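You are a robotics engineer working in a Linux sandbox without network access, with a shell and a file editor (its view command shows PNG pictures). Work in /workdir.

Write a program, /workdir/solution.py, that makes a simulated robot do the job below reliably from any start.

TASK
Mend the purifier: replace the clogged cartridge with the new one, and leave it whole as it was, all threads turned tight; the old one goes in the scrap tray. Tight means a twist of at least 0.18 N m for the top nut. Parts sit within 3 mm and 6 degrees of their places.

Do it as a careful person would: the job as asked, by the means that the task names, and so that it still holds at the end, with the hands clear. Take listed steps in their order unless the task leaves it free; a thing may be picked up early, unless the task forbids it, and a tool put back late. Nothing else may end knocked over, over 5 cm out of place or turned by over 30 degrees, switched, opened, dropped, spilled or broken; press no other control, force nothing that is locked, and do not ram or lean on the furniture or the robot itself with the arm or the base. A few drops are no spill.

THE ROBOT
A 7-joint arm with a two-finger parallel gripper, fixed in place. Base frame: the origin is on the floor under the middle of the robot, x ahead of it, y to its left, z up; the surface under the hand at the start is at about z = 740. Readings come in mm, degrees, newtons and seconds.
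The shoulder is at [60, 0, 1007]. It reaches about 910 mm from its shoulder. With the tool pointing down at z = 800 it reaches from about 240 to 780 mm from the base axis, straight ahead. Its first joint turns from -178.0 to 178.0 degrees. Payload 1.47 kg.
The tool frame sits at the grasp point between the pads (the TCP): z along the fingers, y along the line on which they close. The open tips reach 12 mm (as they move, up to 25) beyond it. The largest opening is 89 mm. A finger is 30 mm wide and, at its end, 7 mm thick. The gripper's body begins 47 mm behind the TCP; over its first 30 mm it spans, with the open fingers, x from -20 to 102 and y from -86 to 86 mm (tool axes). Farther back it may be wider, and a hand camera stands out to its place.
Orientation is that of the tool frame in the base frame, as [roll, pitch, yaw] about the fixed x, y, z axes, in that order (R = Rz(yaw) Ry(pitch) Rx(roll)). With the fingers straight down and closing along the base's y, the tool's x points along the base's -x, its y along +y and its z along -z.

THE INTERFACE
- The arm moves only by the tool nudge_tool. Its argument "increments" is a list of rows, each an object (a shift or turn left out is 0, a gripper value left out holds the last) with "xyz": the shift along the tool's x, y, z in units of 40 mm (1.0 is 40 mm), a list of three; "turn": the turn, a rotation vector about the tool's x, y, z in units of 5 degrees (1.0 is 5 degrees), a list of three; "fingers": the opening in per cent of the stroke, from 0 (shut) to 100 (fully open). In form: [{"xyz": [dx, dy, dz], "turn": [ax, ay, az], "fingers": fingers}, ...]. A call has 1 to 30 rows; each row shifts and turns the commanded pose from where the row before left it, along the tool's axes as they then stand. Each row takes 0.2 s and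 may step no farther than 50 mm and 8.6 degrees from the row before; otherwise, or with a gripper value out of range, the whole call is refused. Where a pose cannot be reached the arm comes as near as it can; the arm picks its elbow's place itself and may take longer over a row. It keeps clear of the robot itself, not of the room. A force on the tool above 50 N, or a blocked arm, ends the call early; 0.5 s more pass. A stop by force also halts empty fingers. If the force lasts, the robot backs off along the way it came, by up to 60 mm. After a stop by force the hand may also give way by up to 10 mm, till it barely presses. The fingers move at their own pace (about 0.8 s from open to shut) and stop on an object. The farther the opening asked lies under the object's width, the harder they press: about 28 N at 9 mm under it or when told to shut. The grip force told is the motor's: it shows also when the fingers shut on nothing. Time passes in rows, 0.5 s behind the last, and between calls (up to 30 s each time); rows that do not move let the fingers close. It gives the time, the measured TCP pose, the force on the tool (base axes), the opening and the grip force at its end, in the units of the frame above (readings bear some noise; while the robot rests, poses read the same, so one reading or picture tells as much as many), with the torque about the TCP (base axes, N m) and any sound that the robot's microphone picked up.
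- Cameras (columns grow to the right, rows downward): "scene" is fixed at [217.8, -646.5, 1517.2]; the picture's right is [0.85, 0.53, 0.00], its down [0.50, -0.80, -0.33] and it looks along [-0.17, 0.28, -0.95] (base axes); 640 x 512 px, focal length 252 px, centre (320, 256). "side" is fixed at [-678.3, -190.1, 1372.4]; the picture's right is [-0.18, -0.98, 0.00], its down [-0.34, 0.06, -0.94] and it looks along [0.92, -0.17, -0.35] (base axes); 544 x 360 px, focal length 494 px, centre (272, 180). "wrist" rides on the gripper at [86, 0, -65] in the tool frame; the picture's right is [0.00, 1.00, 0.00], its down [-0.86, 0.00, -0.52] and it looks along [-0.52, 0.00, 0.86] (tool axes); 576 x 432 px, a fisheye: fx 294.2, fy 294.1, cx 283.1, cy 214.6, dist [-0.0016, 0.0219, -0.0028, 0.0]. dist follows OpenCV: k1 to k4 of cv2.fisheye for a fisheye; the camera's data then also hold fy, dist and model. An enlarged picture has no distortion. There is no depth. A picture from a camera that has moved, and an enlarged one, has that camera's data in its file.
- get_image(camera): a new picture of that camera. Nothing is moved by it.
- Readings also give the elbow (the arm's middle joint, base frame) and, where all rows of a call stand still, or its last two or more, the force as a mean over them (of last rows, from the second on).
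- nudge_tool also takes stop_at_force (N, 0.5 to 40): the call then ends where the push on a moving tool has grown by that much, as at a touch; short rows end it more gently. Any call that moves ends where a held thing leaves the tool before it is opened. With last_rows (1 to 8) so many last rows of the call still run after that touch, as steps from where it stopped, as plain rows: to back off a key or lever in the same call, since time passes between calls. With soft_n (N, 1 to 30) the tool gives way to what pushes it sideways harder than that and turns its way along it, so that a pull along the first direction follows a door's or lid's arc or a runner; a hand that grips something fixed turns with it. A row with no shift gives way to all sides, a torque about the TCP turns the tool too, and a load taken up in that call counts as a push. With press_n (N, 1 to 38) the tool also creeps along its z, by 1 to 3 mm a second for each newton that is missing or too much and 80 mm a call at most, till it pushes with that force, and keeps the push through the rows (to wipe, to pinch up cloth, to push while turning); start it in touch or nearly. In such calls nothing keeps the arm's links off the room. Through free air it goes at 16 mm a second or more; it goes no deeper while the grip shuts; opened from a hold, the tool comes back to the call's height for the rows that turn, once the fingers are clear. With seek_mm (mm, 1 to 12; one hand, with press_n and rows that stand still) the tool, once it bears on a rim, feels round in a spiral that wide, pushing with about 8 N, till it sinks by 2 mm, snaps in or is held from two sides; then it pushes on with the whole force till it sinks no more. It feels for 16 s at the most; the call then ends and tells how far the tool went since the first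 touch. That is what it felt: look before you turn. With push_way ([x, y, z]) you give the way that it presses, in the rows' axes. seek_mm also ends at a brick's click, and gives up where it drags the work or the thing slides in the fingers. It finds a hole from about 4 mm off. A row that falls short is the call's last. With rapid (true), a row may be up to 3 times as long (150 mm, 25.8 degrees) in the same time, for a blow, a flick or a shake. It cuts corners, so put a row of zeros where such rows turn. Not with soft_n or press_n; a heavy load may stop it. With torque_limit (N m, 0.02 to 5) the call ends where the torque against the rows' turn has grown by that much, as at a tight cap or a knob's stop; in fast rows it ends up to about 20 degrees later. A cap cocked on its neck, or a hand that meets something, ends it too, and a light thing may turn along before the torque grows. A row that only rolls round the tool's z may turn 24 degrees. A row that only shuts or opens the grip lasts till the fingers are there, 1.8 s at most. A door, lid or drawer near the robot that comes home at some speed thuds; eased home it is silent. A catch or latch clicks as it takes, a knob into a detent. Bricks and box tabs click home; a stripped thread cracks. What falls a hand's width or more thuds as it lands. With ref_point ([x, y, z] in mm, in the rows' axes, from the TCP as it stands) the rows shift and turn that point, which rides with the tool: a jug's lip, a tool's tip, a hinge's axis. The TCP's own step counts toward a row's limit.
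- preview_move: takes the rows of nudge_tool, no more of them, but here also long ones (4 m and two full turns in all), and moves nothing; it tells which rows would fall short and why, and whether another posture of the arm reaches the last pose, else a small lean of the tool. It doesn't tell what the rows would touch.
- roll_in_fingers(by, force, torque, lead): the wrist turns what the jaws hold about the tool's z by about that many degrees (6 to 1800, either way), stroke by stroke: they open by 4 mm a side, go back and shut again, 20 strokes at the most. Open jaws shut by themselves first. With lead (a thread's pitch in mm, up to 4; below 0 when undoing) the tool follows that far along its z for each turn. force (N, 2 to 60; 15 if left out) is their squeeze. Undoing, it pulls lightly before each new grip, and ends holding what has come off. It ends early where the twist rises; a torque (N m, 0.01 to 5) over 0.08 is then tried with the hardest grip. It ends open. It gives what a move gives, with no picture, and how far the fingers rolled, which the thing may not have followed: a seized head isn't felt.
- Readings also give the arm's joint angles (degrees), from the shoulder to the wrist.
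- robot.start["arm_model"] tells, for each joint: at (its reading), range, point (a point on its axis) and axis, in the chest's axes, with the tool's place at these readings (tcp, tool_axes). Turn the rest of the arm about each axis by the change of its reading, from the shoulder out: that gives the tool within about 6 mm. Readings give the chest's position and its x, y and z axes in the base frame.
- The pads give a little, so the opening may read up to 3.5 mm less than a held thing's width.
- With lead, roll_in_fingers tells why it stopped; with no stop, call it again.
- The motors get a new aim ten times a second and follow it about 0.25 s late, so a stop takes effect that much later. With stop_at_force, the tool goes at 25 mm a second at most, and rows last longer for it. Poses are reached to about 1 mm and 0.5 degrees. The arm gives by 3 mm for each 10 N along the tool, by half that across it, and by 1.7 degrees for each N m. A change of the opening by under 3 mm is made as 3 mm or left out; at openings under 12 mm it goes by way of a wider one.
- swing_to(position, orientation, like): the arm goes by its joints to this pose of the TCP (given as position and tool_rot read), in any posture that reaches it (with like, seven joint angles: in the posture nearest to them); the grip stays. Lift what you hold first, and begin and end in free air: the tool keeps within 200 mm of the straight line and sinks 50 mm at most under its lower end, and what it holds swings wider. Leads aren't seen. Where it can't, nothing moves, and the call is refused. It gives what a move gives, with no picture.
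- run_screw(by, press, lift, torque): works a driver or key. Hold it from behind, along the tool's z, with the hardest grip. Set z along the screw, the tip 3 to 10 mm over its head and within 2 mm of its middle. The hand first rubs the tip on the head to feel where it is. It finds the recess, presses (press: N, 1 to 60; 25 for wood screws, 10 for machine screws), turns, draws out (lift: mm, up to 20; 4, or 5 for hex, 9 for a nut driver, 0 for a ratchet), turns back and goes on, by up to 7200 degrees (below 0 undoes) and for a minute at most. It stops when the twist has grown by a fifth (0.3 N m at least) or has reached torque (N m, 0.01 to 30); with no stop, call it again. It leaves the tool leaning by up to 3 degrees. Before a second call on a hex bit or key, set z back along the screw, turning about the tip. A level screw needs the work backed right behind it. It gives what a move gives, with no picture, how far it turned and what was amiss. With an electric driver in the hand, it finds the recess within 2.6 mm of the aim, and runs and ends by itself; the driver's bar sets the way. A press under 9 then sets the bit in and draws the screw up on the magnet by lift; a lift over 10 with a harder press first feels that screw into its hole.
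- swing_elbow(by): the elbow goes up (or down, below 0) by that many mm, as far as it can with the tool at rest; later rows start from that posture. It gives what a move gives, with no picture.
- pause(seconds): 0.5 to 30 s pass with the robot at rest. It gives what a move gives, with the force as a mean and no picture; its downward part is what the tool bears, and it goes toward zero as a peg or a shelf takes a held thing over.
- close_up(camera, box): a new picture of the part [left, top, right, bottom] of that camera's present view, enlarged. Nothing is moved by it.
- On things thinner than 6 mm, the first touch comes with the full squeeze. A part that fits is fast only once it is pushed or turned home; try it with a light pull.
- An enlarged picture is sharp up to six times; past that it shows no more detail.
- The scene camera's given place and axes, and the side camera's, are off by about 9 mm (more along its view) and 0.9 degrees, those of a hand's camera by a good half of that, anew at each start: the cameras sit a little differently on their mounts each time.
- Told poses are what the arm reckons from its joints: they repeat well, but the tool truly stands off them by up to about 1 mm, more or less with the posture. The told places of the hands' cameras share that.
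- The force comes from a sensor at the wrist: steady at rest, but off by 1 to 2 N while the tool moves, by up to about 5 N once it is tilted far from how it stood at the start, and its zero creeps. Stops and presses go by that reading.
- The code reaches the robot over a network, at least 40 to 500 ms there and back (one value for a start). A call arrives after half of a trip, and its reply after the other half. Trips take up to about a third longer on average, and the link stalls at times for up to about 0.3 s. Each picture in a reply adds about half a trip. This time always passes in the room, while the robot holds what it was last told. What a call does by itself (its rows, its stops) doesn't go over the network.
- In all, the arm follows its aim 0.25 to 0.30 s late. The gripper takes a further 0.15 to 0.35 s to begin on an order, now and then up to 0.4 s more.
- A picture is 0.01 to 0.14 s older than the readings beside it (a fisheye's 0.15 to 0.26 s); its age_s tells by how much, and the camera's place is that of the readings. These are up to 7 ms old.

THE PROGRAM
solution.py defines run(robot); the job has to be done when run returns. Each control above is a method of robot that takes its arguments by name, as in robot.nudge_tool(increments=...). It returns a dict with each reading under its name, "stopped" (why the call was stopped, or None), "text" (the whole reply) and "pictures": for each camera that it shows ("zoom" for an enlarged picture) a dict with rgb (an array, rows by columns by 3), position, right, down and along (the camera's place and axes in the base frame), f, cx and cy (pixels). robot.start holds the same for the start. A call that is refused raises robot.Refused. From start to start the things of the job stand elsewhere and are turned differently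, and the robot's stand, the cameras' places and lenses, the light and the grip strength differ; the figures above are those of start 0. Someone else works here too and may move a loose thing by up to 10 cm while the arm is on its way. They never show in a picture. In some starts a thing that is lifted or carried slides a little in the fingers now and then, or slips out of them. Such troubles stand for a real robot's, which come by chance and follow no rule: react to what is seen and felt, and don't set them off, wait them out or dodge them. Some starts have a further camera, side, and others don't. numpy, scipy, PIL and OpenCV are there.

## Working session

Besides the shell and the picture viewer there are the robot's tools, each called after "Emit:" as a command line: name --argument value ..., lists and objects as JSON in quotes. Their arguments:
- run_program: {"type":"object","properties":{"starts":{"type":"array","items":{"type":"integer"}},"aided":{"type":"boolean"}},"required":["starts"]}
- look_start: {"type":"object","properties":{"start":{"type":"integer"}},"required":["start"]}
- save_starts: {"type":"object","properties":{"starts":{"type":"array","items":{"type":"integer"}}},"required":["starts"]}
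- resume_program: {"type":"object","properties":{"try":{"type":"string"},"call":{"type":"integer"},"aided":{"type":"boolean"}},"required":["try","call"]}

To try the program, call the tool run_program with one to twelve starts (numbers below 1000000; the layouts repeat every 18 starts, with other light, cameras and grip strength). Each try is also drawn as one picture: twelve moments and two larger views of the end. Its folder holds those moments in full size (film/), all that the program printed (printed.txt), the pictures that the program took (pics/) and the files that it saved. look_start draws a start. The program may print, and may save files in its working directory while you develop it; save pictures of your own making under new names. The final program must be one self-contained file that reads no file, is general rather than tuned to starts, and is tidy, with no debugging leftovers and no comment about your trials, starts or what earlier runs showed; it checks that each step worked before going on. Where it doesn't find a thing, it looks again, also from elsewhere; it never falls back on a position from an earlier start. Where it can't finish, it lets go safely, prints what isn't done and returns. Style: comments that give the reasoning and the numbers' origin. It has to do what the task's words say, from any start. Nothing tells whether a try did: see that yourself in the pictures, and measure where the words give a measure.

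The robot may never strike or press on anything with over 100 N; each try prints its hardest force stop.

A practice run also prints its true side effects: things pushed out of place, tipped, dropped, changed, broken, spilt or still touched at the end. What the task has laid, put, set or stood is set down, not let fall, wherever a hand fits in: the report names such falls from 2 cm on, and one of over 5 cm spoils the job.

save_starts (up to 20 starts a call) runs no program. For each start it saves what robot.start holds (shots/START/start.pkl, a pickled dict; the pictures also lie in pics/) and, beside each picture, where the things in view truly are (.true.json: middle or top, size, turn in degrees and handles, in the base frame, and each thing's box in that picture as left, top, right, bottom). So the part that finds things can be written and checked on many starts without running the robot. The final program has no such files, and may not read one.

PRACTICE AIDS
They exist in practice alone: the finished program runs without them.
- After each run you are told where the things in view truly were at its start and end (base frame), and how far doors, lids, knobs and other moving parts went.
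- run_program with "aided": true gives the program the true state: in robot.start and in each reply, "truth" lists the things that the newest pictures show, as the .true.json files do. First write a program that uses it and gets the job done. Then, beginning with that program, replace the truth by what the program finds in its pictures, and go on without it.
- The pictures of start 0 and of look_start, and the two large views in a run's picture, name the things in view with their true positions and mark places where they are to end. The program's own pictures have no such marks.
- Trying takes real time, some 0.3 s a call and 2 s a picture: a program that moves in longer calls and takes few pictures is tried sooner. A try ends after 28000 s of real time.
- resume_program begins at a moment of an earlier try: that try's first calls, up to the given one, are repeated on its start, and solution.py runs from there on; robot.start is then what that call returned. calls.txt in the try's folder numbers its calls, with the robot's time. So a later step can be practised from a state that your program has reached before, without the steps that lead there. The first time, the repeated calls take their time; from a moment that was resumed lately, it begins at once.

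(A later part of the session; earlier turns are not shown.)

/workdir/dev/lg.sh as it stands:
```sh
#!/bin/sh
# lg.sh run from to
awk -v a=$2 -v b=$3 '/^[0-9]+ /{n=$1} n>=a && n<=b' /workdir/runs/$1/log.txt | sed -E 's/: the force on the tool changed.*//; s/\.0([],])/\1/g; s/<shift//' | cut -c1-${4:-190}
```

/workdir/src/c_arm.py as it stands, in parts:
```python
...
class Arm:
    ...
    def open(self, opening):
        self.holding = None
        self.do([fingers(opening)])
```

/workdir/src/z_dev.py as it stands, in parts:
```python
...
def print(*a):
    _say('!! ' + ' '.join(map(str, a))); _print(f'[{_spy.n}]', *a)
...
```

Emit:
run_program --starts '[0,1,2,3,4,5,8,9,10,12,15,16]' --aided true

```text
start 0: the program ran to its end; ended at 1224 s after 378 calls; force stops 0; side effects: none; picture: runs/022_start0/film.png
truly, at the start (base frame, mm): new cartridge middle [208.0, -639.0, 778.0], turned 14.0 degrees; pressure plate middle [465.0, -465.0, 866.0], turned -135.0 degrees; filter housing middle [465.0, -465.0, 836.0], turned -135.0 degrees; top nut middle [465.0, -465.0, 910.0], turned -135.0 degrees; clogged cartridge middle [465.0, -465.0, 818.0], turned -135.0 degrees; scrap tray top [670.0, -260.0, 744.0], turned -135.0 degrees
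truly, at the end (base frame, mm): new cartridge middle [464.0, -465.0, 818.0], turned 75.0 degrees; pressure plate middle [466.0, -465.0, 866.0], turned -134.0 degrees; filter housing middle [466.0, -465.0, 836.0], turned -133.0 degrees; top nut middle [465.0, -465.0, 910.0], turned 44.0 degrees; clogged cartridge middle [671.0, -259.0, 782.0], turned -60.0 degrees; scrap tray top [670.0, -260.0, 744.0], turned -135.0 degrees; purifier base middle [437.0, -508.0, 825.0], turned -135.0 degrees; leaflet middle [672.0, -640.0, 873.0], turned -152.0 degrees; scrap tray middle [670.0, -260.0, 752.0], turned -135.0 degrees
[28] top nut: dropped on purpose
[106] housing: dropped on purpose
[158] pressure plate: a move was cut short: stopped in row 16: the arm was blocked; the commanded pose is now the measured one
[182] clogged cartridge: dropped on purpose
[240] new cartridge: dropped on purpose
[378] The purifier is mended.
calls 378, real 2015 s

start 1: the program ran to its end; ended at 3438 s after 1131 calls; force stops 0; side effects: none; picture: runs/022_start1/film.png
truly, at the start (base frame, mm): new cartridge middle [231.0, -473.0, 778.0], turned 99.0 degrees; pressure plate middle [394.0, -607.0, 866.0], turned -135.0 degrees; filter housing middle [394.0, -607.0, 836.0], turned -135.0 degrees; top nut middle [394.0, -607.0, 910.0], turned -135.0 degrees; clogged cartridge middle [394.0, -607.0, 818.0], turned -135.0 degrees; scrap tray top [600.0, -402.0, 744.0], turned -135.0 degrees
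truly, at the end (base frame, mm): new cartridge middle [231.0, -473.0, 778.0], turned 99.0 degrees; pressure plate middle [-12.0, -527.0, 750.0], turned -83.0 degrees; filter housing middle [134.0, -587.0, 804.0], turned 15.0 degrees; top nut middle [393.0, -447.0, 750.0], turned -134.0 degrees; clogged cartridge middle [394.0, -607.0, 818.0], turned -135.0 degrees; scrap tray top [600.0, -402.0, 744.0], turned -135.0 degrees
[28] top nut: dropped on purpose
[87] housing: dropped on purpose
[144] pressure plate: dropped on purpose
[249] pressure plate: the pressure plate does not stay upright
[359] pressure plate: the pressure plate does not stay upright
[464] pressure plate: the pressure plate does not stay upright
[573] pressure plate: the pressure plate does not stay upright
[677] pressure plate: the pressure plate does not stay upright
[789] pressure plate: the pressure plate does not stay upright
[902] pressure plate: the pressure plate does not stay upright
[1014] pressure plate: the pressure plate does not stay upright
[1124] pressure plate: the pressure plate does not stay upright
[1131] Stopped: the pressure plate could not be moved. Not done: take off the pressure plate, put the clogged cartridge in the scrap tray, fit the new cartridge, fit the pressure plate, fit the housing, fit the top nut, check the result.
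calls 1131, real 4936 s

start 2: the program ran to its end; ended at 1348 s after 433 calls; force stops 0; side effects: none; picture: runs/022_start2/film.png
truly, at the start (base frame, mm): new cartridge middle [673.0, -275.0, 778.0], turned -101.0 degrees; pressure plate middle [658.0, -50.0, 866.0], turned -90.0 degrees; filter housing middle [658.0, -50.0, 836.0], turned -90.0 degrees; top nut middle [658.0, -50.0, 910.0], turned -90.0 degrees; clogged cartridge middle [658.0, -50.0, 818.0], turned -90.0 degrees; scrap tray top [658.0, 240.0, 744.0], turned -90.0 degrees; purifier base middle [668.0, -100.0, 825.0], turned -90.0 degrees
truly, at the end (base frame, mm): new cartridge middle [658.0, -50.0, 818.0], turned -37.0 degrees; pressure plate middle [658.0, -50.0, 866.0], turned -66.0 degrees; filter housing middle [658.0, -51.0, 836.0], turned -106.0 degrees; top nut middle [658.0, -50.0, 910.0], turned -142.0 degrees; clogged cartridge middle [656.0, 238.0, 782.0], turned 6.0 degrees; scrap tray top [658.0, 240.0, 744.0], turned -90.0 degrees; purifier base middle [668.0, -100.0, 825.0], turned -90.0 degrees; leaflet middle [875.0, -89.0, 873.0], turned -96.0 degrees; scrap tray middle [658.0, 240.0, 752.0], turned -90.0 degrees
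[30] top nut: dropped on purpose
[85] housing: dropped on purpose
[98] housing: it slipped out of the fingers
[131] housing: it slipped out of the fingers
[167] pressure plate: dropped on purpose
[205] clogged cartridge: dropped on purpose
[266] new cartridge: dropped on purpose
[277] new cartridge: it slipped out of the fingers
[374] housing: it slipped out of the fingers
[433] The purifier is mended.
calls 433, real 2278 s

start 3: the program ran to its end; ended at 3129 s after 1029 calls; force stops 0; side effects: none; picture: runs/022_start3/film.png
truly, at the start (base frame, mm): new cartridge middle [507.0, -514.0, 778.0], turned -133.0 degrees; pressure plate middle [607.0, -324.0, 866.0], turned -135.0 degrees; filter housing middle [607.0, -324.0, 836.0], turned -135.0 degrees; top nut middle [607.0, -324.0, 910.0], turned -135.0 degrees; clogged cartridge middle [607.0, -324.0, 818.0], turned -135.0 degrees; scrap tray top [812.0, -119.0, 744.0], turned -135.0 degrees
truly, at the end (base frame, mm): new cartridge middle [509.0, -515.0, 778.0], turned -132.0 degrees; pressure plate middle [625.0, -54.0, 750.0], turned -169.0 degrees; filter housing middle [446.0, -304.0, 804.0], turned 56.0 degrees; top nut middle [547.0, -203.0, 750.0], turned -78.0 degrees; clogged cartridge middle [607.0, -324.0, 818.0], turned -135.0 degrees; scrap tray top [812.0, -119.0, 744.0], turned -135.0 degrees; scrap tray middle [812.0, -119.0, 752.0], turned -135.0 degrees; purifier base middle [578.0, -367.0, 825.0], turned -135.0 degrees
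[28] top nut: dropped on purpose
[101] housing: dropped on purpose
[159] pressure plate: dropped on purpose
[207] pressure plate: the fingers did not close on the pressure plate
[298] pressure plate: the pressure plate does not stay upright
[397] pressure plate: the pressure plate does not stay upright
[503] pressure plate: the pressure plate does not stay upright
[600] pressure plate: the pressure plate does not stay upright
[704] pressure plate: the pressure plate does not stay upright
[806] pressure plate: the pressure plate does not stay upright
[914] pressure plate: the pressure plate does not stay upright
[1022] pressure plate: the pressure plate does not stay upright
[1029] Stopped: the pressure plate could not be moved. Not done: take off the pressure plate, put the clogged cartridge in the scrap tray, fit the new cartridge, fit the pressure plate, fit the housing, fit the top nut, check the result.
calls 1029, real 4771 s

start 4: the program ran to its end; ended at 594 s after 125 calls; force stops 0; side effects: purifier housing on the floor; picture: runs/022_start4/film.png
truly, at the start (base frame, mm): new cartridge middle [661.0, -229.0, 778.0], turned -34.0 degrees; pressure plate middle [658.0, 100.0, 866.0], turned -90.0 degrees; filter housing middle [658.0, 100.0, 836.0], turned -90.0 degrees; top nut middle [658.0, 100.0, 910.0], turned -90.0 degrees; clogged cartridge middle [658.0, 100.0, 818.0], turned -90.0 degrees; scrap tray top [658.0, 390.0, 744.0], turned -90.0 degrees
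truly, at the end (base frame, mm): new cartridge middle [661.0, -229.0, 778.0], turned -34.0 degrees; pressure plate middle [658.0, 100.0, 866.0], turned -90.0 degrees; filter housing middle [-944.0, 609.0, 36.0], turned 153.0 degrees; top nut middle [538.0, 160.0, 750.0], turned -165.0 degrees; clogged cartridge middle [658.0, 100.0, 818.0], turned -90.0 degrees; scrap tray top [658.0, 390.0, 744.0], turned -90.0 degrees
[29] top nut: dropped on purpose
[68] housing: dropped on purpose
[96] housing: the fingers met something on their way to the housing
[125] Stopped: the housing was not found. Not done: take off the housing, take off the pressure plate, put the clogged cartridge in the scrap tray, fit the new cartridge, fit the pressure plate, fit the housing, fit the top nut, check the result.
calls 125, real 1205 s

start 5: the program ran to its end; ended at 1211 s after 275 calls; force stops 8, the hardest at 76 N; side effects: none; picture: runs/022_start5/film.png
truly, at the start (base frame, mm): new cartridge middle [713.0, -331.0, 778.0], turned -122.0 degrees; pressure plate middle [658.0, 0.0, 866.0], turned -90.0 degrees; filter housing middle [658.0, 0.0, 836.0], turned -90.0 degrees; top nut middle [658.0, 0.0, 910.0], turned -90.0 degrees; clogged cartridge middle [658.0, 0.0, 818.0], turned -90.0 degrees; scrap tray top [658.0, 290.0, 744.0], turned -90.0 degrees
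truly, at the end (base frame, mm): new cartridge middle [713.0, -331.0, 778.0], turned -122.0 degrees; pressure plate middle [658.0, 0.0, 866.0], turned -90.0 degrees; filter housing middle [396.0, -696.0, 775.0], turned -106.0 degrees; top nut middle [537.0, 80.0, 750.0], turned 112.0 degrees; clogged cartridge middle [658.0, 0.0, 818.0], turned -90.0 degrees; scrap tray top [658.0, 290.0, 744.0], turned -90.0 degrees
[28] top nut: dropped on purpose
[41] top nut: it slipped out of the fingers
[82] housing: dropped on purpose
[106] housing: a move was cut short: stopped in row 27: the force on the tool passed its limit at 50 N (the readings are from after the stop); the commanded pose is now the measured one
[132] housing: a move was cut short: stopped in row 27: the force on the tool passed its limit at 50 N (the readings are from after the stop); the commanded pose is now the measured one
[156] housing: a move was cut short: stopped in row 28: the force on the tool passed its limit at 58 N (the readings are from after the stop); the commanded pose is now the measured one
[165] housing: something is in the hand's way
[191] housing: a move was cut short: stopped in row 27: the force on the tool passed its limit at 50 N (the readings are from after the stop); the commanded pose is now the measured one
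[217] housing: a move was cut short: stopped in row 28: the force on the tool passed its limit at 50 N (the readings are from after the stop); the commanded pose is now the measured one
[225] housing: a move was cut short: stopped in row 5: the force on the tool passed its limit at 50 N (the readings are from after the stop); the commanded pose is now the measured one
[249] housing: a move was cut short: stopped in row 28: the force on the tool passed its limit at 50 N (the readings are from after the stop); the commanded pose is now the measured one
[273] housing: a move was cut short: stopped in row 28: the force on the tool passed its limit at 76 N (the readings are from after the stop); the commanded pose is now the measured one
[275] Stopped: the housing could not be moved. Not done: take off the housing, take off the pressure plate, put the clogged cartridge in the scrap tray, fit the new cartridge, fit the pressure plate, fit the housing, fit the top nut, check the result.
calls 275, real 2058 s

start 8: the program ran to its end; ended at 1566 s after 454 calls; force stops 0; side effects: none; picture: runs/022_start8/film.png
truly, at the start (base frame, mm): new cartridge middle [503.0, -534.0, 778.0], turned 144.0 degrees; pressure plate middle [608.0, -250.0, 866.0], turned -90.0 degrees; filter housing middle [608.0, -250.0, 836.0], turned -90.0 degrees; top nut middle [608.0, -250.0, 910.0], turned -90.0 degrees; clogged cartridge middle [608.0, -250.0, 818.0], turned -90.0 degrees; scrap tray top [608.0, 40.0, 744.0], turned -90.0 degrees
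truly, at the end (base frame, mm): new cartridge middle [608.0, -249.0, 818.0], turned 31.0 degrees; pressure plate middle [608.0, -250.0, 866.0], turned 170.0 degrees; filter housing middle [608.0, -249.0, 836.0], turned 99.0 degrees; top nut middle [608.0, -250.0, 910.0], turned -87.0 degrees; clogged cartridge middle [608.0, 40.0, 782.0], turned -2.0 degrees; scrap tray top [608.0, 40.0, 744.0], turned -90.0 degrees; purifier base middle [618.0, -300.0, 825.0], turned -90.0 degrees; scrap tray middle [608.0, 40.0, 752.0], turned -90.0 degrees; leaflet middle [916.0, -210.0, 873.0], turned -100.0 degrees
[27] top nut: dropped on purpose
[65] housing: dropped on purpose
[104] housing: it slipped out of the fingers
[191] pressure plate: dropped on purpose
[243] clogged cartridge: dropped on purpose
[277] clogged cartridge: it slipped out of the fingers
[337] new cartridge: dropped on purpose
[454] The purifier is mended.
calls 454, real 2407 s

start 9: the program ran to its end; ended at 1213 s after 380 calls; force stops 0; side effects: none; picture: runs/022_start9/film.png
truly, at the start (base frame, mm): new cartridge middle [239.0, -801.0, 778.0], turned -85.0 degrees; pressure plate middle [395.0, -536.0, 866.0], turned -135.0 degrees; filter housing middle [395.0, -536.0, 836.0], turned -135.0 degrees; top nut middle [395.0, -536.0, 910.0], turned -135.0 degrees; clogged cartridge middle [395.0, -536.0, 818.0], turned -135.0 degrees; scrap tray top [600.0, -331.0, 744.0], turned -135.0 degrees
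truly, at the end (base frame, mm): new cartridge middle [394.0, -535.0, 818.0], turned -86.0 degrees; pressure plate middle [395.0, -536.0, 866.0], turned -134.0 degrees; filter housing middle [395.0, -536.0, 836.0], turned -131.0 degrees; top nut middle [394.0, -536.0, 910.0], turned -52.0 degrees; clogged cartridge middle [601.0, -330.0, 782.0], turned -139.0 degrees; scrap tray top [600.0, -331.0, 744.0], turned -135.0 degrees; purifier base middle [366.0, -578.0, 825.0], turned -135.0 degrees; leaflet middle [586.0, -696.0, 873.0], turned -122.0 degrees; scrap tray middle [600.0, -331.0, 752.0], turned -135.0 degrees
[29] top nut: dropped on purpose
[105] housing: dropped on purpose
[163] pressure plate: dropped on purpose
[204] clogged cartridge: dropped on purpose
[260] new cartridge: dropped on purpose
[380] The purifier is mended.
calls 380, real 2141 s

start 10: the program ran to its end; ended at 3413 s after 1164 calls; force stops 0; side effects: none; picture: runs/022_start10/film.png
truly, at the start (base frame, mm): new cartridge middle [470.0, -223.0, 778.0], turned -62.0 degrees; pressure plate middle [658.0, 100.0, 866.0], turned -90.0 degrees; filter housing middle [658.0, 100.0, 836.0], turned -90.0 degrees; top nut middle [658.0, 100.0, 910.0], turned -90.0 degrees; clogged cartridge middle [658.0, 100.0, 818.0], turned -90.0 degrees; scrap tray top [658.0, 390.0, 744.0], turned -90.0 degrees
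truly, at the end (base frame, mm): new cartridge middle [464.0, -221.0, 778.0], turned -62.0 degrees; pressure plate middle [465.0, 350.0, 750.0], turned -175.0 degrees; filter housing middle [578.0, -99.0, 804.0], turned -91.0 degrees; top nut middle [538.0, 161.0, 750.0], turned -164.0 degrees; clogged cartridge middle [658.0, 100.0, 818.0], turned -90.0 degrees; scrap tray top [658.0, 390.0, 744.0], turned -90.0 degrees; scrap tray middle [658.0, 390.0, 752.0], turned -90.0 degrees; purifier base middle [668.0, 50.0, 825.0], turned -90.0 degrees
[28] top nut: dropped on purpose
[117] housing: dropped on purpose
[173] pressure plate: dropped on purpose
[276] pressure plate: the pressure plate does not stay upright
[387] pressure plate: the pressure plate does not stay upright
[497] pressure plate: the pressure plate does not stay upright
[607] pressure plate: the pressure plate does not stay upright
[718] pressure plate: the pressure plate does not stay upright
[828] pressure plate: the pressure plate does not stay upright
[939] pressure plate: the pressure plate does not stay upright
[1048] pressure plate: the pressure plate does not stay upright
[1157] pressure plate: the pressure plate does not stay upright
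[1164] Stopped: the pressure plate could not be moved. Not done: take off the pressure plate, put the clogged cartridge in the scrap tray, fit the new cartridge, fit the pressure plate, fit the housing, fit the top nut, check the result.
calls 1164, real 5011 s

start 12: the program ran to its end; ended at 3414 s after 1101 calls; force stops 0; side effects: none; picture: runs/022_start12/film.png
truly, at the start (base frame, mm): new cartridge middle [245.0, -629.0, 778.0], turned 10.0 degrees; pressure plate middle [430.0, -501.0, 866.0], turned -135.0 degrees; filter housing middle [430.0, -501.0, 836.0], turned -135.0 degrees; top nut middle [430.0, -501.0, 910.0], turned -135.0 degrees; clogged cartridge middle [430.0, -501.0, 818.0], turned -135.0 degrees; scrap tray top [635.0, -296.0, 744.0], turned -135.0 degrees; purifier base middle [401.0, -543.0, 825.0], turned -135.0 degrees
truly, at the end (base frame, mm): new cartridge middle [245.0, -629.0, 778.0], turned 10.0 degrees; pressure plate middle [133.0, -534.0, 750.0], turned -161.0 degrees; filter housing middle [429.0, -342.0, 804.0], turned 61.0 degrees; top nut middle [289.0, -461.0, 750.0], turned 179.0 degrees; clogged cartridge middle [430.0, -501.0, 818.0], turned -135.0 degrees; scrap tray top [635.0, -296.0, 744.0], turned -135.0 degrees; purifier base middle [401.0, -543.0, 825.0], turned -135.0 degrees
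[29] top nut: dropped on purpose
[48] top nut: the top nut does not stand where it was put
[109] housing: dropped on purpose
[169] pressure plate: dropped on purpose
[267] pressure plate: the pressure plate does not stay upright
[373] pressure plate: the pressure plate does not stay upright
[479] pressure plate: the pressure plate does not stay upright
[589] pressure plate: the pressure plate does not stay upright
[693] pressure plate: the pressure plate does not stay upright
[794] pressure plate: the pressure plate does not stay upright
[894] pressure plate: the pressure plate does not stay upright
[995] pressure plate: the pressure plate does not stay upright
[1094] pressure plate: the pressure plate does not stay upright
[1101] Stopped: the pressure plate could not be moved. Not done: take off the pressure plate, put the clogged cartridge in the scrap tray, fit the new cartridge, fit the pressure plate, fit the housing, fit the top nut, check the result.
calls 1101, real 4989 s

start 15: the program ran to its end; ended at 1322 s after 367 calls; force stops 0; side effects: none; picture: runs/022_start15/film.png
truly, at the start (base frame, mm): new cartridge middle [773.0, 265.0, 778.0], turned 136.0 degrees; pressure plate middle [607.0, 395.0, 866.0], turned -45.0 degrees; filter housing middle [607.0, 395.0, 836.0], turned -45.0 degrees; top nut middle [607.0, 395.0, 910.0], turned -45.0 degrees; clogged cartridge middle [607.0, 395.0, 818.0], turned -45.0 degrees; scrap tray top [402.0, 600.0, 744.0], turned -45.0 degrees
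truly, at the end (base frame, mm): new cartridge middle [607.0, 394.0, 818.0], turned 120.0 degrees; pressure plate middle [607.0, 395.0, 866.0], turned -39.0 degrees; filter housing middle [607.0, 395.0, 836.0], turned -71.0 degrees; top nut middle [607.0, 395.0, 910.0], turned -71.0 degrees; clogged cartridge middle [401.0, 599.0, 782.0], turned 69.0 degrees; scrap tray top [402.0, 600.0, 744.0], turned -45.0 degrees; purifier base middle [649.0, 366.0, 825.0], turned -45.0 degrees; scrap tray middle [402.0, 600.0, 752.0], turned -45.0 degrees; leaflet middle [764.0, 678.0, 873.0], turned -53.0 degrees
[27] top nut: a move was cut short: stopped in row 16: the arm was blocked (forearm on something outside); the commanded pose is now the measured one
[57] housing: dropped on purpose
[119] pressure plate: dropped on purpose
[132] pressure plate: it slipped out of the fingers
[144] pressure plate: it slipped out of the fingers
[180] clogged cartridge: dropped on purpose
[247] new cartridge: dropped on purpose
[367] The purifier is mended.
calls 367, real 2231 s

start 16: the program ran to its end; ended at 1991 s after 640 calls; force stops 0; side effects: none; picture: runs/022_start16/film.png
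truly, at the start (base frame, mm): new cartridge middle [603.0, -47.0, 778.0], turned -121.0 degrees; pressure plate middle [658.0, 200.0, 866.0], turned -90.0 degrees; filter housing middle [658.0, 200.0, 836.0], turned -90.0 degrees; top nut middle [658.0, 200.0, 910.0], turned -90.0 degrees; clogged cartridge middle [658.0, 200.0, 818.0], turned -90.0 degrees; scrap tray top [658.0, 490.0, 744.0], turned -90.0 degrees
truly, at the end (base frame, mm): new cartridge middle [658.0, 201.0, 818.0], turned -84.0 degrees; pressure plate middle [657.0, 201.0, 866.0], turned 80.0 degrees; filter housing middle [658.0, 201.0, 836.0], turned 7.0 degrees; top nut middle [658.0, 200.0, 910.0], turned -118.0 degrees; clogged cartridge middle [657.0, 490.0, 782.0], turned 68.0 degrees; scrap tray top [658.0, 490.0, 744.0], turned -90.0 degrees; purifier base middle [668.0, 150.0, 825.0], turned -90.0 degrees; leaflet middle [924.0, 153.0, 873.0], turned -71.0 degrees; scrap tray middle [658.0, 490.0, 752.0], turned -90.0 degrees
[24] top nut: it slipped out of the fingers
[102] housing: dropped on purpose
[177] pressure plate: dropped on purpose
[191] pressure plate: it slipped out of the fingers
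[285] pressure plate: the pressure plate does not stay upright
[305] pressure plate: it slipped out of the fingers
[340] clogged cartridge: dropped on purpose
[399] new cartridge: dropped on purpose
[411] new cartridge: it slipped out of the fingers
[427] new cartridge: it slipped out of the fingers
[455] new cartridge: it slipped out of the fingers
[504] new cartridge: it slipped out of the fingers
[583] housing: the housing did not go down over the rod
[640] The purifier is mended.
calls 640, real 3294 s
```

```bash
cd /workdir; dev/lg.sh 022_start1 144 200 230 | grep -v 'find None' | sed -E 's/<+_sab.* p=/ p=/; s/ stopped in row/ row/; s/array//g; s/(get_image|close_up) [^ ]+ .*(press \[[^;]*);.*/\1 \2/' | grep -vE '^[0-9]+ t=[0-9.]+ (move<(rise|travel<look)|open)'
```

```text
144 t=528.0 move<f p=[494.4, -287.4, 993] F=[-0.4, 0.6, -0.1] w=88.4   
!! pressure plate: dropped on purpose
146 t=531.2 roll<travel<straighten<take p=[494.3, -287.2, 992.7] F=[-0.4, 0.7, -0.4] w=88.4   
147 t=533.8 move<travel<straighten<take p=[291.4, -420.4, 1168] F=[-0.7, 0.5, -0.3] w=88.4   
148 t=535.4 swing<straighten<take p=[291.2, -420.6, 1167.2] F=[-0.4, 0.3, -0.3] w=88.4   
149 t=536.5 swing<straighten<take p=[291.2, -420.4, 1167.7] F=[-0.6, 0.2, -0.6] w=88.4   
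151 get_image press [483, -284, 750] T180
  find [ 393.7 -607.5  738.2] 0.79
  find_any_way_up [ 483.7 -285.   758.2] axis [0, -0, -1] 1.00 n67
  located pressure plate (([ 483.7, -285. ,  758.2]), ([ 0., -0., -1.]), 1.0)
  find [ 230.4 -473.2  738.2] 0.85
  find [ 393.1 -447.4  738.2] 0.97
  grip pressure plate [ 490.2 -284.3  767.5] [-0.5 -0.1 -0.9] False 2.00
152 t=546.7 move<travel<pick<take p=[490.1, -284.4, 948] F=[-1, 0.9, -0.4] w=64.4   
153 t=553.8 feel<travel<pick<take p=[490.7, -285.5, 803.8] F=[-0.6, 1.1, -0.3] w=64.4   
154 t=555.2 move<settle<pick<take p=[490.9, -284.1, 791.2] F=[-0.7, 1.1, -0.5] w=64.4   
155 t=556.5 move<settle<pick<take p=[489.4, -283.9, 790.7] F=[-0.8, 1, -0.3] w=64.4   
156 t=557.8 move<settle<pick<take p=[490.3, -284.7, 791.7] F=[-0.8, 1, -0.5] w=64.4   
157 t=560.4 feel<pick<take p=[490.4, -284.2, 767.3] F=[-0.3, 1, -0.5] w=64.4   
158 t=562.5 close<pick<take p=[490.5, -284.2, 767.5] F=[-0.5, 0.9, -0.7] w=47.6   
159 t=564.6 feel<pick<take p=[490.5, -284.3, 773.3] F=[-0.7, 0.7, -0.7] w=47.6   
161 t=573.5 move<travel<carry<set_down<put_aside p=[-3.2, -469.4, 950.2] F=[-1.2, 0.6, -1.1] w=47.6   
162 t=581.1 feel<travel<carry<set_down<put_aside p=[-3.2, -468.9, 804.2] F=[-0.7, 0.4, -1] w=47.6   
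163 t=584.8 feel<lower<set_down<put_aside<take p=[-3.6, -468.6, 771.4] F=[-0.8, 0.5, -0.6] w=47.6 row 13
  gap pressure plate 2.31
167 t=592.8 move<travel<straighten<take p=[291.9, -420.2, 1168.2] F=[-0.5, 0.2, -0.8] w=63.5   
168 t=594.5 swing<straighten<take p=[291.4, -420.6, 1168.4] F=[-0.4, 0.3, -0.4] w=63.5   
169 t=595.6 swing<straighten<take p=[291.2, -420.4, 1168.3] F=[-0.5, 0.3, -0.4] w=63.5   
171 get_image press [-12, -522, 750] T180
  find_any_way_up [ -12.1 -522.6  758.2] axis [0, -0, -1] 0.95 n85
  located pressure plate (([ -12.1, -522.6,  758.2]), ([ 0., -0., -1.]), 0.95)
  find [ 231.4 -474.5  738.2] 0.91
  find [ 133.8 -588.3  738.2] 0.78
  find [ 392.3 -449.   738.2] 0.96
  grip pressure plate [ -13.  -529.1  767.5] [ 0.1  0.5 -0.9] False 0.00
172 t=605.9 move<travel<pick<take p=[-13, -529.7, 948.6] F=[-0.7, 1, -0.2] w=64.7   
173 t=613.1 feel<travel<pick<take p=[-13.2, -529.2, 802.8] F=[-0.1, 0.7, -0.1] w=64.7   
174 t=614.4 move<settle<pick<take p=[-13.4, -529.7, 791.5] F=[0.1, 0.7, -0.1] w=64.7   
175 t=617.4 feel<pick<take p=[-13.2, -528.7, 767.4] F=[-0.4, 1, -0.4] w=64.7   
176 t=619.4 close<pick<take p=[-13.2, -528.7, 767.5] F=[-0.4, 0.8, -0.2] w=47.6   
177 t=621.5 feel<pick<take p=[-13.3, -528.5, 772.7] F=[-0.3, 0.7, -0.4] w=47.6   
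179 t=628.0 move<travel<carry<set_down<put_aside p=[-3.4, -468.2, 949.5] F=[-1, 0.6, -1.2] w=47.6   
180 t=635.2 feel<travel<carry<set_down<put_aside p=[-3.2, -469, 803.4] F=[-0.6, 0.4, -1.2] w=47.6   
181 t=638.9 feel<lower<set_down<put_aside<take p=[-2.9, -469.7, 771.4] F=[-1, 0.7, -0.2] w=47.6 row 13
  gap pressure plate 3.04
185 t=646.4 move<travel<straighten<take p=[291.5, -420.9, 1168.5] F=[-0.3, 0.7, -0.7] w=63.5   
186 t=647.6 swing<straighten<take p=[291.3, -420.5, 1167.6] F=[-0.3, 0.2, -0.4] w=63.5   
187 t=648.8 swing<straighten<take p=[291.2, -420.5, 1167.8] F=[-0.3, 0.4, -0.5] w=63.5   
189 get_image press [-15, -525, 750] T180
  find_any_way_up [ -14.3 -525.7  758.2] axis [0, -0, -1] 1.00 n84
  located pressure plate (([ -14.3, -525.7,  758.2]), ([ 0., -0., -1.]), 1.0)
  find [ 231.5 -474.4  738.2] 0.90
  find [ 134.  -588.2  738.2] 0.79
  find [ 392.4 -448.9  738.2] 0.95
  grip pressure plate [ -15.2 -532.2  767.5] [ 0.1  0.5 -0.9] False 0.00
190 t=659.3 move<travel<pick<take p=[-15.1, -531.8, 947.6] F=[0.1, 1, -0.7] w=64.4   
191 t=666.8 feel<travel<pick<take p=[-15.3, -533.3, 803.4] F=[-0.1, 1, -0.3] w=64.4   
192 t=668.1 move<settle<pick<take p=[-15, -532, 791.5] F=[-0.2, 0.8, -0.3] w=64.4   
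193 t=670.7 feel<pick<take p=[-15.3, -532.4, 767.7] F=[-0.1, 0.9, -0.3] w=64.4   
194 t=672.7 close<pick<take p=[-15.3, -532.5, 767.9] F=[-0.3, 0.8, -0.3] w=47.3   
195 t=675.1 feel<pick<take p=[-15.2, -532.2, 773] F=[-0.2, 1, -0.7] w=47.3   
197 t=681.5 move<travel<carry<set_down<put_aside p=[-3.5, -469.2, 949.5] F=[-0.8, 0.5, -1.1] w=47.3   
198 t=688.7 feel<travel<carry<set_down<put_aside p=[-2.9, -467.2, 804.1] F=[-0.6, 0.3, -1.1] w=47.3   
199 t=692.4 feel<lower<set_down<put_aside<take p=[-2.8, -467.9, 771.6] F=[-0.6, 0.5, -0.3] w=47.3 row 13
  gap pressure plate 2.58
```

```bash
cd /workdir && dev/lg.sh 022_start5 82 110 230 | grep -v 'find None' | sed -E 's/<+_sab.* p=/ p=/; s/ stopped in row/ row/; s/array//g; s/(get_image|close_up) [^ ]+ .*(filte \[[^;]*);.*/\1 \2/'; echo; echo ==== 4; dev/lg.sh 022_start4 66 100 230 | grep -v 'find None' | sed -E 's/<+_sab.* p=/ p=/; s/ stopped in row/ row/; s/array//g; s/(get_image|close_up) [^ ]+ .*(filte \[[^;]*);.*/\1 \2/'
```

```text
82 t=367.6 move<f p=[338.7, -380.5, 1044.7] F=[0.1, 0.5, -0.3] w=88.6   
!! housing: dropped on purpose
83 t=368.5 open p=[338.6, -380.5, 1044.8] F=[-0.2, 0.4, -0.4] w=88.6   
84 t=371.7 move<travel<straighten<take p=[540.1, 0.2, 1171.5] F=[0, 0.2, -0.6] w=88.6   
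85 t=372.6 swing<straighten<take p=[540.2, 0.2, 1170.3] F=[-0.3, 0.1, -0.6] w=88.6   
86 t=373.8 swing<straighten<take p=[540.2, 0.2, 1170.2] F=[-0.2, 0.1, -0.5] w=88.6   
87 t=376.9 move<travel<look_down<search<locate p=[312.2, -346.7, 1000.5] F=[-0.2, 0.3, -0.7] w=88.6   
88 get_image filte [396, -696, 775] T90
  find_any_way_up None
89 t=381.8 move<travel<look_down<search<locate p=[314.5, -345.6, 1169.8] F=[-0.2, 0.5, -0.1] w=88.6   
90 get_image filte [396, -696, 775] T90
  find [657.   -0.6 740.2] 0.72
  find_any_way_up [ 457.9 -713.3  776.2] axis [-0.96, 0.28, -0] 0.58 n159
91 t=392.1 move<travel<look_down<locate<take p=[378.3, -659, 1001.5] F=[0, 0.5, -0.6] w=88.6   
92 get_image filte [396, -696, 775] T90
  find_any_way_up [ 457.4 -714.   776.2] axis [-0.96, 0.27, -0] 0.67 n145
93 t=400.9 move<travel<look_down<search<locate p=[620.4, -0.9, 1172.1] F=[0, 0.1, -0.4] w=88.6   
94 get_image filte [396, -696, 775] T90
  find [658.5  -0.3 740.2] 0.66
  find_any_way_up None
95 t=411.8 move<travel<look_down<search<locate p=[473.9, -238.8, 1170.8] F=[0.1, 0.6, -0.4] w=88.6   
96 get_image filte [396, -696, 775] T90
  find [657.5  -0.8 740.2] 0.75
  find_any_way_up None
97 t=424.1 move<travel<look_down<search<locate p=[475.9, 239.2, 1171.3] F=[-0.1, 0.1, -0.7] w=88.6   
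98 get_image filte [396, -696, 775] T90
  find [659.3  -0.  740.2] 0.76
  find_any_way_up None
99 t=435.3 move<travel<look_down<search<locate p=[454.6, -1.1, 1170.2] F=[-0.1, 0.5, -0.7] w=88.6   
100 get_image filte [396, -696, 775] T90
  find [658.6   0.7 740.2] 0.74
  find_any_way_up None
101 t=445.8 move<travel<look_down<search<locate p=[297.6, -413.2, 1170.9] F=[0.4, 0.5, -0.5] w=88.6   
102 get_image filte [396, -696, 775] T90
  find [656.1  -1.8 740.2] 0.73
  find_any_way_up None
103 t=457.4 move<travel<look_down<search<locate p=[300.7, 414.9, 1166.8] F=[-0.2, 0, -0.4] w=88.6   
104 get_image filte [396, -696, 775] T90
  find [659.7   0.1 740.2] 0.72
  find_any_way_up None
  located housing (([ 457.4, -714. ,  776.2]), ([-1. ,  0.3, -0. ]), 0.67)
  find [ 715.1 -332.6  740.2] 0.86
  grip housing [ 363.1 -687.3  776.2] [ 0.5 -0.1 -0.9] False 0
105 t=466.4 roll<travel<pick<take p=[300.6, 414.6, 1167] F=[-0.2, 0.1, -0.8] w=88.6   
106 t=472.3 move<travel<pick<take p=[365.3, -673.9, 952.5] F=[0.1, 0.6, 0] w=88.6 row 27: the force on the tool passed its limit at 50 N (the readings are from a  
!! housing: a move was cut short: row 27: the force on the tool passed its limit at 50 N (the readings are from after the stop); the commanded pose is now the measured one
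107 t=473.3 open p=[365.4, -673.9, 952.5] F=[0.1, 2.8, 0.9] w=88.6   
108 t=476.3 move<travel<straighten<take p=[441.6, -373.7, 1050.7] F=[-0.3, 0.1, -0.6] w=88.6    OOR
109 t=480.7 swing<straighten<take p=[539.6, 0.6, 1170] F=[-0.1, 0, -0.7] w=88.6   
110 t=481.8 swing<straighten<take p=[539.6, 0.4, 1169.8] F=[-0.1, 0.2, -0.7] w=88.6   

==== 4
66 t=342.0 move<f p=[297.9, 438.9, 1024.7] F=[0.5, -0.9, 1.4] w=88.4   
67 t=344.6 roll<f p=[298.2, 438.9, 1023.7] F=[0.4, -0.8, 1.7] w=88.4   
68 t=348.8 move<f p=[298.9, 439.9, 1044.7] F=[0.6, -0.4, 1.4] w=88.4   
!! housing: dropped on purpose
69 t=349.8 open p=[298.8, 439.9, 1044.7] F=[0.6, -0.4, 1.3] w=88.4   
70 t=352.9 move<travel<straighten<take p=[533.6, 78.9, 1170.5] F=[0.4, 0, 1] w=88.4   
71 t=357.1 swing<straighten<take p=[533.6, 78.3, 1169] F=[0.6, -0.3, 0.7] w=88.4   
72 t=358.2 swing<straighten<take p=[533.5, 78.3, 1168.8] F=[0.6, -0.2, 0.9] w=88.4   
73 t=361.4 move<travel<look_down<search<locate p=[278.4, 403.7, 1000] F=[0.5, -0.8, 1.1] w=88.4   
74 get_image filte [-944, 609, 36] T90
  find_any_way_up None
75 t=366.3 move<travel<look_down<search<locate p=[279.6, 403.3, 1169.3] F=[1, -0.4, 1.2] w=88.4   
76 get_image filte [-944, 609, 36] T90
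  find [663.  100.1 739.1] 0.76
  find_any_way_up None
77 t=376.6 move<travel<look_down<search<locate p=[609.7, 89.9, 1168.8] F=[0.6, -0.4, 1] w=88.4   
78 get_image filte [-944, 609, 36] T90
  find [659.2  98.7 739.1] 0.68
  find_any_way_up None
79 t=387.9 move<travel<look_down<search<locate p=[506.4, -167.1, 1169.7] F=[0.2, -0.1, 0.9] w=88.4   
80 get_image filte [-944, 609, 36] T90
  find [657.   97.9 739.1] 0.77
  find_any_way_up None
81 t=400.4 move<travel<look_down<search<locate p=[428.4, 303.5, 1169.4] F=[0.7, -0.5, 1.4] w=88.4   
82 get_image filte [-944, 609, 36] T90
  find [661.6  99.3 739.1] 0.81
  find_any_way_up None
83 t=412.5 move<travel<look_down<search<locate p=[448.1, 64.1, 1168] F=[0.4, -0.5, 1.4] w=88.4   
84 get_image filte [-944, 609, 36] T90
  find [659.   99.8 739.1] 0.81
  find_any_way_up [820.4 -51.7 775.1] axis [0.78, 0.62, 0] 0.51 n98
85 t=424.8 move<travel<look_down<locate<take p=[827.6, -11.9, 1000] F=[0.1, -0.4, 1.3] w=88.4   
86 get_image filte [-944, 609, 36] T90
  find [659.   98.1 739.1] 0.52
  find_any_way_up [738.5   6.3 775.1] axis [0.8, 0.6, 0] 0.53 n146
87 t=433.8 move<travel<look_down<search<locate p=[364.5, -369.8, 1169.5] F=[-0.2, 0.2, 0.4] w=88.4   
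88 get_image filte [-944, 609, 36] T90
  find [653.3  96.8 739.1] 0.80
  find_any_way_up [ 608.3 -139.9  775.1] axis [0.45, -0.9, -0] 0.61 n159
89 t=444.4 move<travel<look_down<locate<take p=[596.9, -182.5, 998.7] F=[0, 0.2, 0.7] w=88.4   
90 get_image filte [-944, 609, 36] T90
  find [656.9  98.  739.1] 0.75
  find_any_way_up None
91 t=454.4 move<travel<look_down<search<locate p=[226.7, 446.7, 1168.3] F=[0.4, -0.3, 1] w=88.4   
92 get_image filte [-944, 609, 36] T90
  find [664.1 100.3 739.1] 0.79
  find_any_way_up None
  located housing (([738.5,   6.3, 775.1]), ([0.8, 0.6, 0. ]), 0.53)
  grip housing [748.1  13.5 775.1] [ 0.3  0.3 -0.9] False 9
93 t=466.0 move<travel<pick<take p=[747.8, 12.6, 948.5] F=[0.3, -0.3, 1.1] w=88.4   
94 t=471.1 feel<travel<pick<take p=[747.8, 13.8, 856.6] F=[0, -0.4, 1.2] w=88.4   
95 t=472.5 move<settle<pick<take p=[748.1, 12.8, 844] F=[0.2, -0.2, 1.2] w=88.4   
96 t=474.5 feel<pick<take p=[748.2, 12.7, 833.5] F=[0.1, -0.3, 1] w=88.4 row 4
!! housing: the fingers met something on their way to the housing
97 t=475.5 open p=[748.2, 12.8, 833.7] F=[0.1, -0.3, 1] w=88.4   
98 t=477.3 move<rise<travel<straighten<take p=[747.5, 13.3, 949.1] F=[0.2, -0.3, 0.9] w=88.4   
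99 t=479.9 move<travel<straighten<take p=[533.9, 78.9, 1169.2] F=[0, -0.3, 1.2] w=88.4   
100 t=481.4 swing<straighten<take p=[533.6, 79.1, 1168.9] F=[-0.2, -0.4, 1] w=88.4   
```

View /workdir/runs/022_start5/film.png

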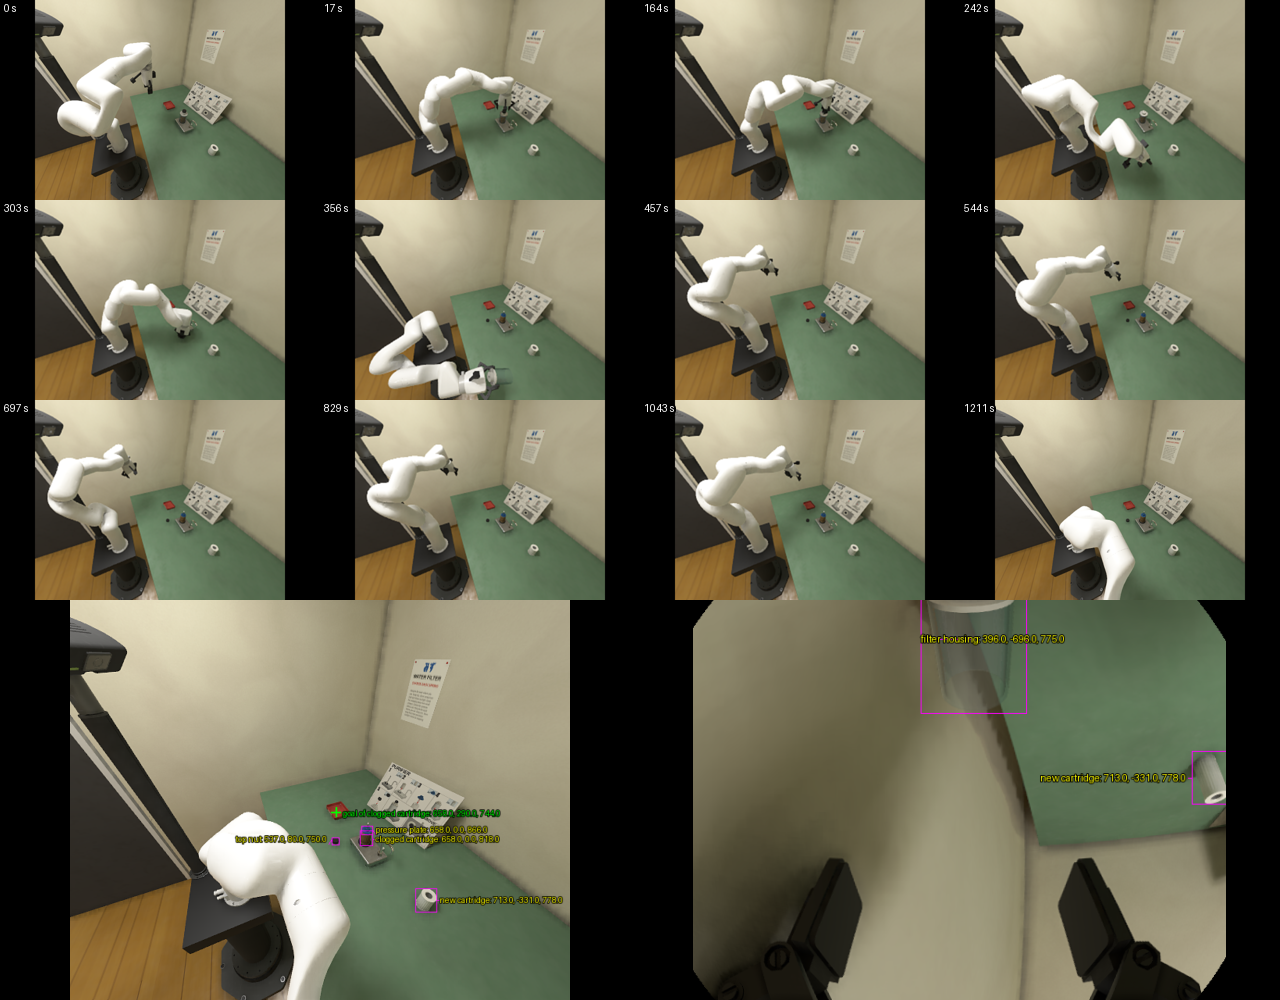

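```bash
cd /workdir && python3 - <<'EOF'
import pickle
st,calls=pickle.load(open('runs/022_start5/calls.pkl','rb'))
for n in (104,105,106,108,165,225):
    name,kw,r,who=calls[n-1]
    print(n,name,who,r.get('position'),r.get('tool_rot'),r.get('joint angles'),r.get('elbow'))
    if name=='nudge_tool': print('   ',len(kw['increments']), r['text'][:420].replace('\n',' | '))
EOF
```

```text
104 get_image ['wide', 'look_down', 'search', 'locate', 'take'] None None None None
105 nudge_tool ['roll', 'travel', 'pick', 'take', 'shift'] [300.6, 414.6, 1167.0] [-155.1, 17.1, -62.8] [-3.9, -35.2, 45.4, 114.7, 36.8, 64.2, 100.2] [-76.1, 46.9, 1268.1]
    8 time_s: 466.4 | position: [300.6, 414.6, 1167.0] | tool_rot: [-155.1, 17.1, -62.8] | ft_force: [-0.2, 0.1, -0.8] | mean force: [-0.34, 0.15, -0.67] | moment: [0.01, -0.06, -0.03] | width: 88.6 | finger_force: 0.0 | joint angles: [-3.9, -35.2, 45.4, 114.7, 36.8, 64.2, 100.2] | elbow: [-76.1, 46.9, 1268.1] | joints allow a turn about the tool's z of: [0.0, -300.0] | chest position: [-0.0, 0.2, 1007.0] | chest axes: [[1.0, 0.0, 0.0], [0.0, 1.0
106 nudge_tool ['move', 'travel', 'pick', 'take', 'shift'] [365.3, -673.9, 952.5] [179.9, 29.6, 165.6] [-50.6, 53.6, -45.0, 57.1, 64.6, 74.1, 100.3] [195.0, -222.8, 1151.0]
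    27 time_s: 472.3 | position: [365.3, -673.9, 952.5] | tool_rot: [179.9, 29.6, 165.6] | ft_force: [0.1, 0.6, 0.0] | mean force: [-1.54, 16.93, 3.65] | moment: [-0.08, -0.03, -0.04] | width: 88.6 | finger_force: 0.1 | joint angles: [-50.6, 53.6, -45.0, 57.1, 64.6, 74.1, 100.3] | elbow: [195.0, -222.8, 1151.0] | joints allow a turn about the tool's z of: [70.0, -280.0] | chest position: [-0.0, 0.3, 1007.0] | chest axes: [[1.0, 0.0, 0.0], [0.0, 1.
108 nudge_tool ['move', 'travel', 'straighten', 'take', 'shift'] [441.6, -373.7, 1050.7] [154.0, 4.3, 91.3] [18.9, 68.7, -117.0, 109.2, 87.3, 105.6, 175.5] [325.0, 41.1, 1136.0]
    23 time_s: 476.3 | position: [441.6, -373.7, 1050.7] | tool_rot: [154.0, 4.3, 91.3] | ft_force: [-0.3, 0.1, -0.6] | moment: [-0.02, -0.09, 0.01] | width: 88.6 | finger_force: 0.0 | joint angles: [18.9, 68.7, -117.0, 109.2, 87.3, 105.6, 175.5] | elbow: [325.0, 41.1, 1136.0] | out of reach, approached as far as the arm can: row 10 (row 10: joint 7 at its end (1 is at the shoulder); short by 23.0 mm and 6.0 degrees) | joints allow a turn abou
165 nudge_tool ['feel', 'travel', 'pick', 'take', 'shift'] [376.6, -685.7, 967.1] [-173.4, 34.1, 164.3] [-49.0, 47.2, -37.6, 65.9, 61.1, 59.3, 100.2] [194.9, -205.1, 1174.9]
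    7 time_s: 728.3 | position: [376.6, -685.7, 967.1] | tool_rot: [-173.4, 34.1, 164.3] | ft_force: [-0.5, 1.2, -0.3] | moment: [-0.14, -0.09, -0.06] | width: 88.9 | finger_force: 0.9 | joint angles: [-49.0, 47.2, -37.6, 65.9, 61.1, 59.3, 100.2] | elbow: [194.9, -205.1, 1174.9] | joints allow a turn about the tool's z of: [70.0, -310.0] | chest position: [-0.1, 0.2, 1007.0] | chest axes: [[1.0, 0.0, 0.0001], [0.0, 1.0, -0.0002], [-0.0001, 0.00
225 nudge_tool ['move', 'travel', 'pick', 'take', 'shift'] [367.8, -680.4, 962.6] [-174.0, 27.5, 166.4] [-49.2, 49.7, -40.2, 60.9, 56.1, 65.4, 102.6] [197.0, -210.9, 1165.8]
    6 time_s: 980.2 | position: [367.8, -680.4, 962.6] | tool_rot: [-174.0, 27.5, 166.4] | ft_force: [-0.5, -0.4, 0.0] | moment: [0.03, -0.09, 0.05] | width: 88.6 | finger_force: 0.0 | joint angles: [-49.2, 49.7, -40.2, 60.9, 56.1, 65.4, 102.6] | elbow: [197.0, -210.9, 1165.8] | joints allow a turn about the tool's z of: [70.0, -290.0] | chest position: [-0.0, 0.0, 1007.0] | chest axes: [[1.0, -0.0001, 0.0], [0.0001, 1.0, 0.0], [0.0, 0.0, 1.0]]
```

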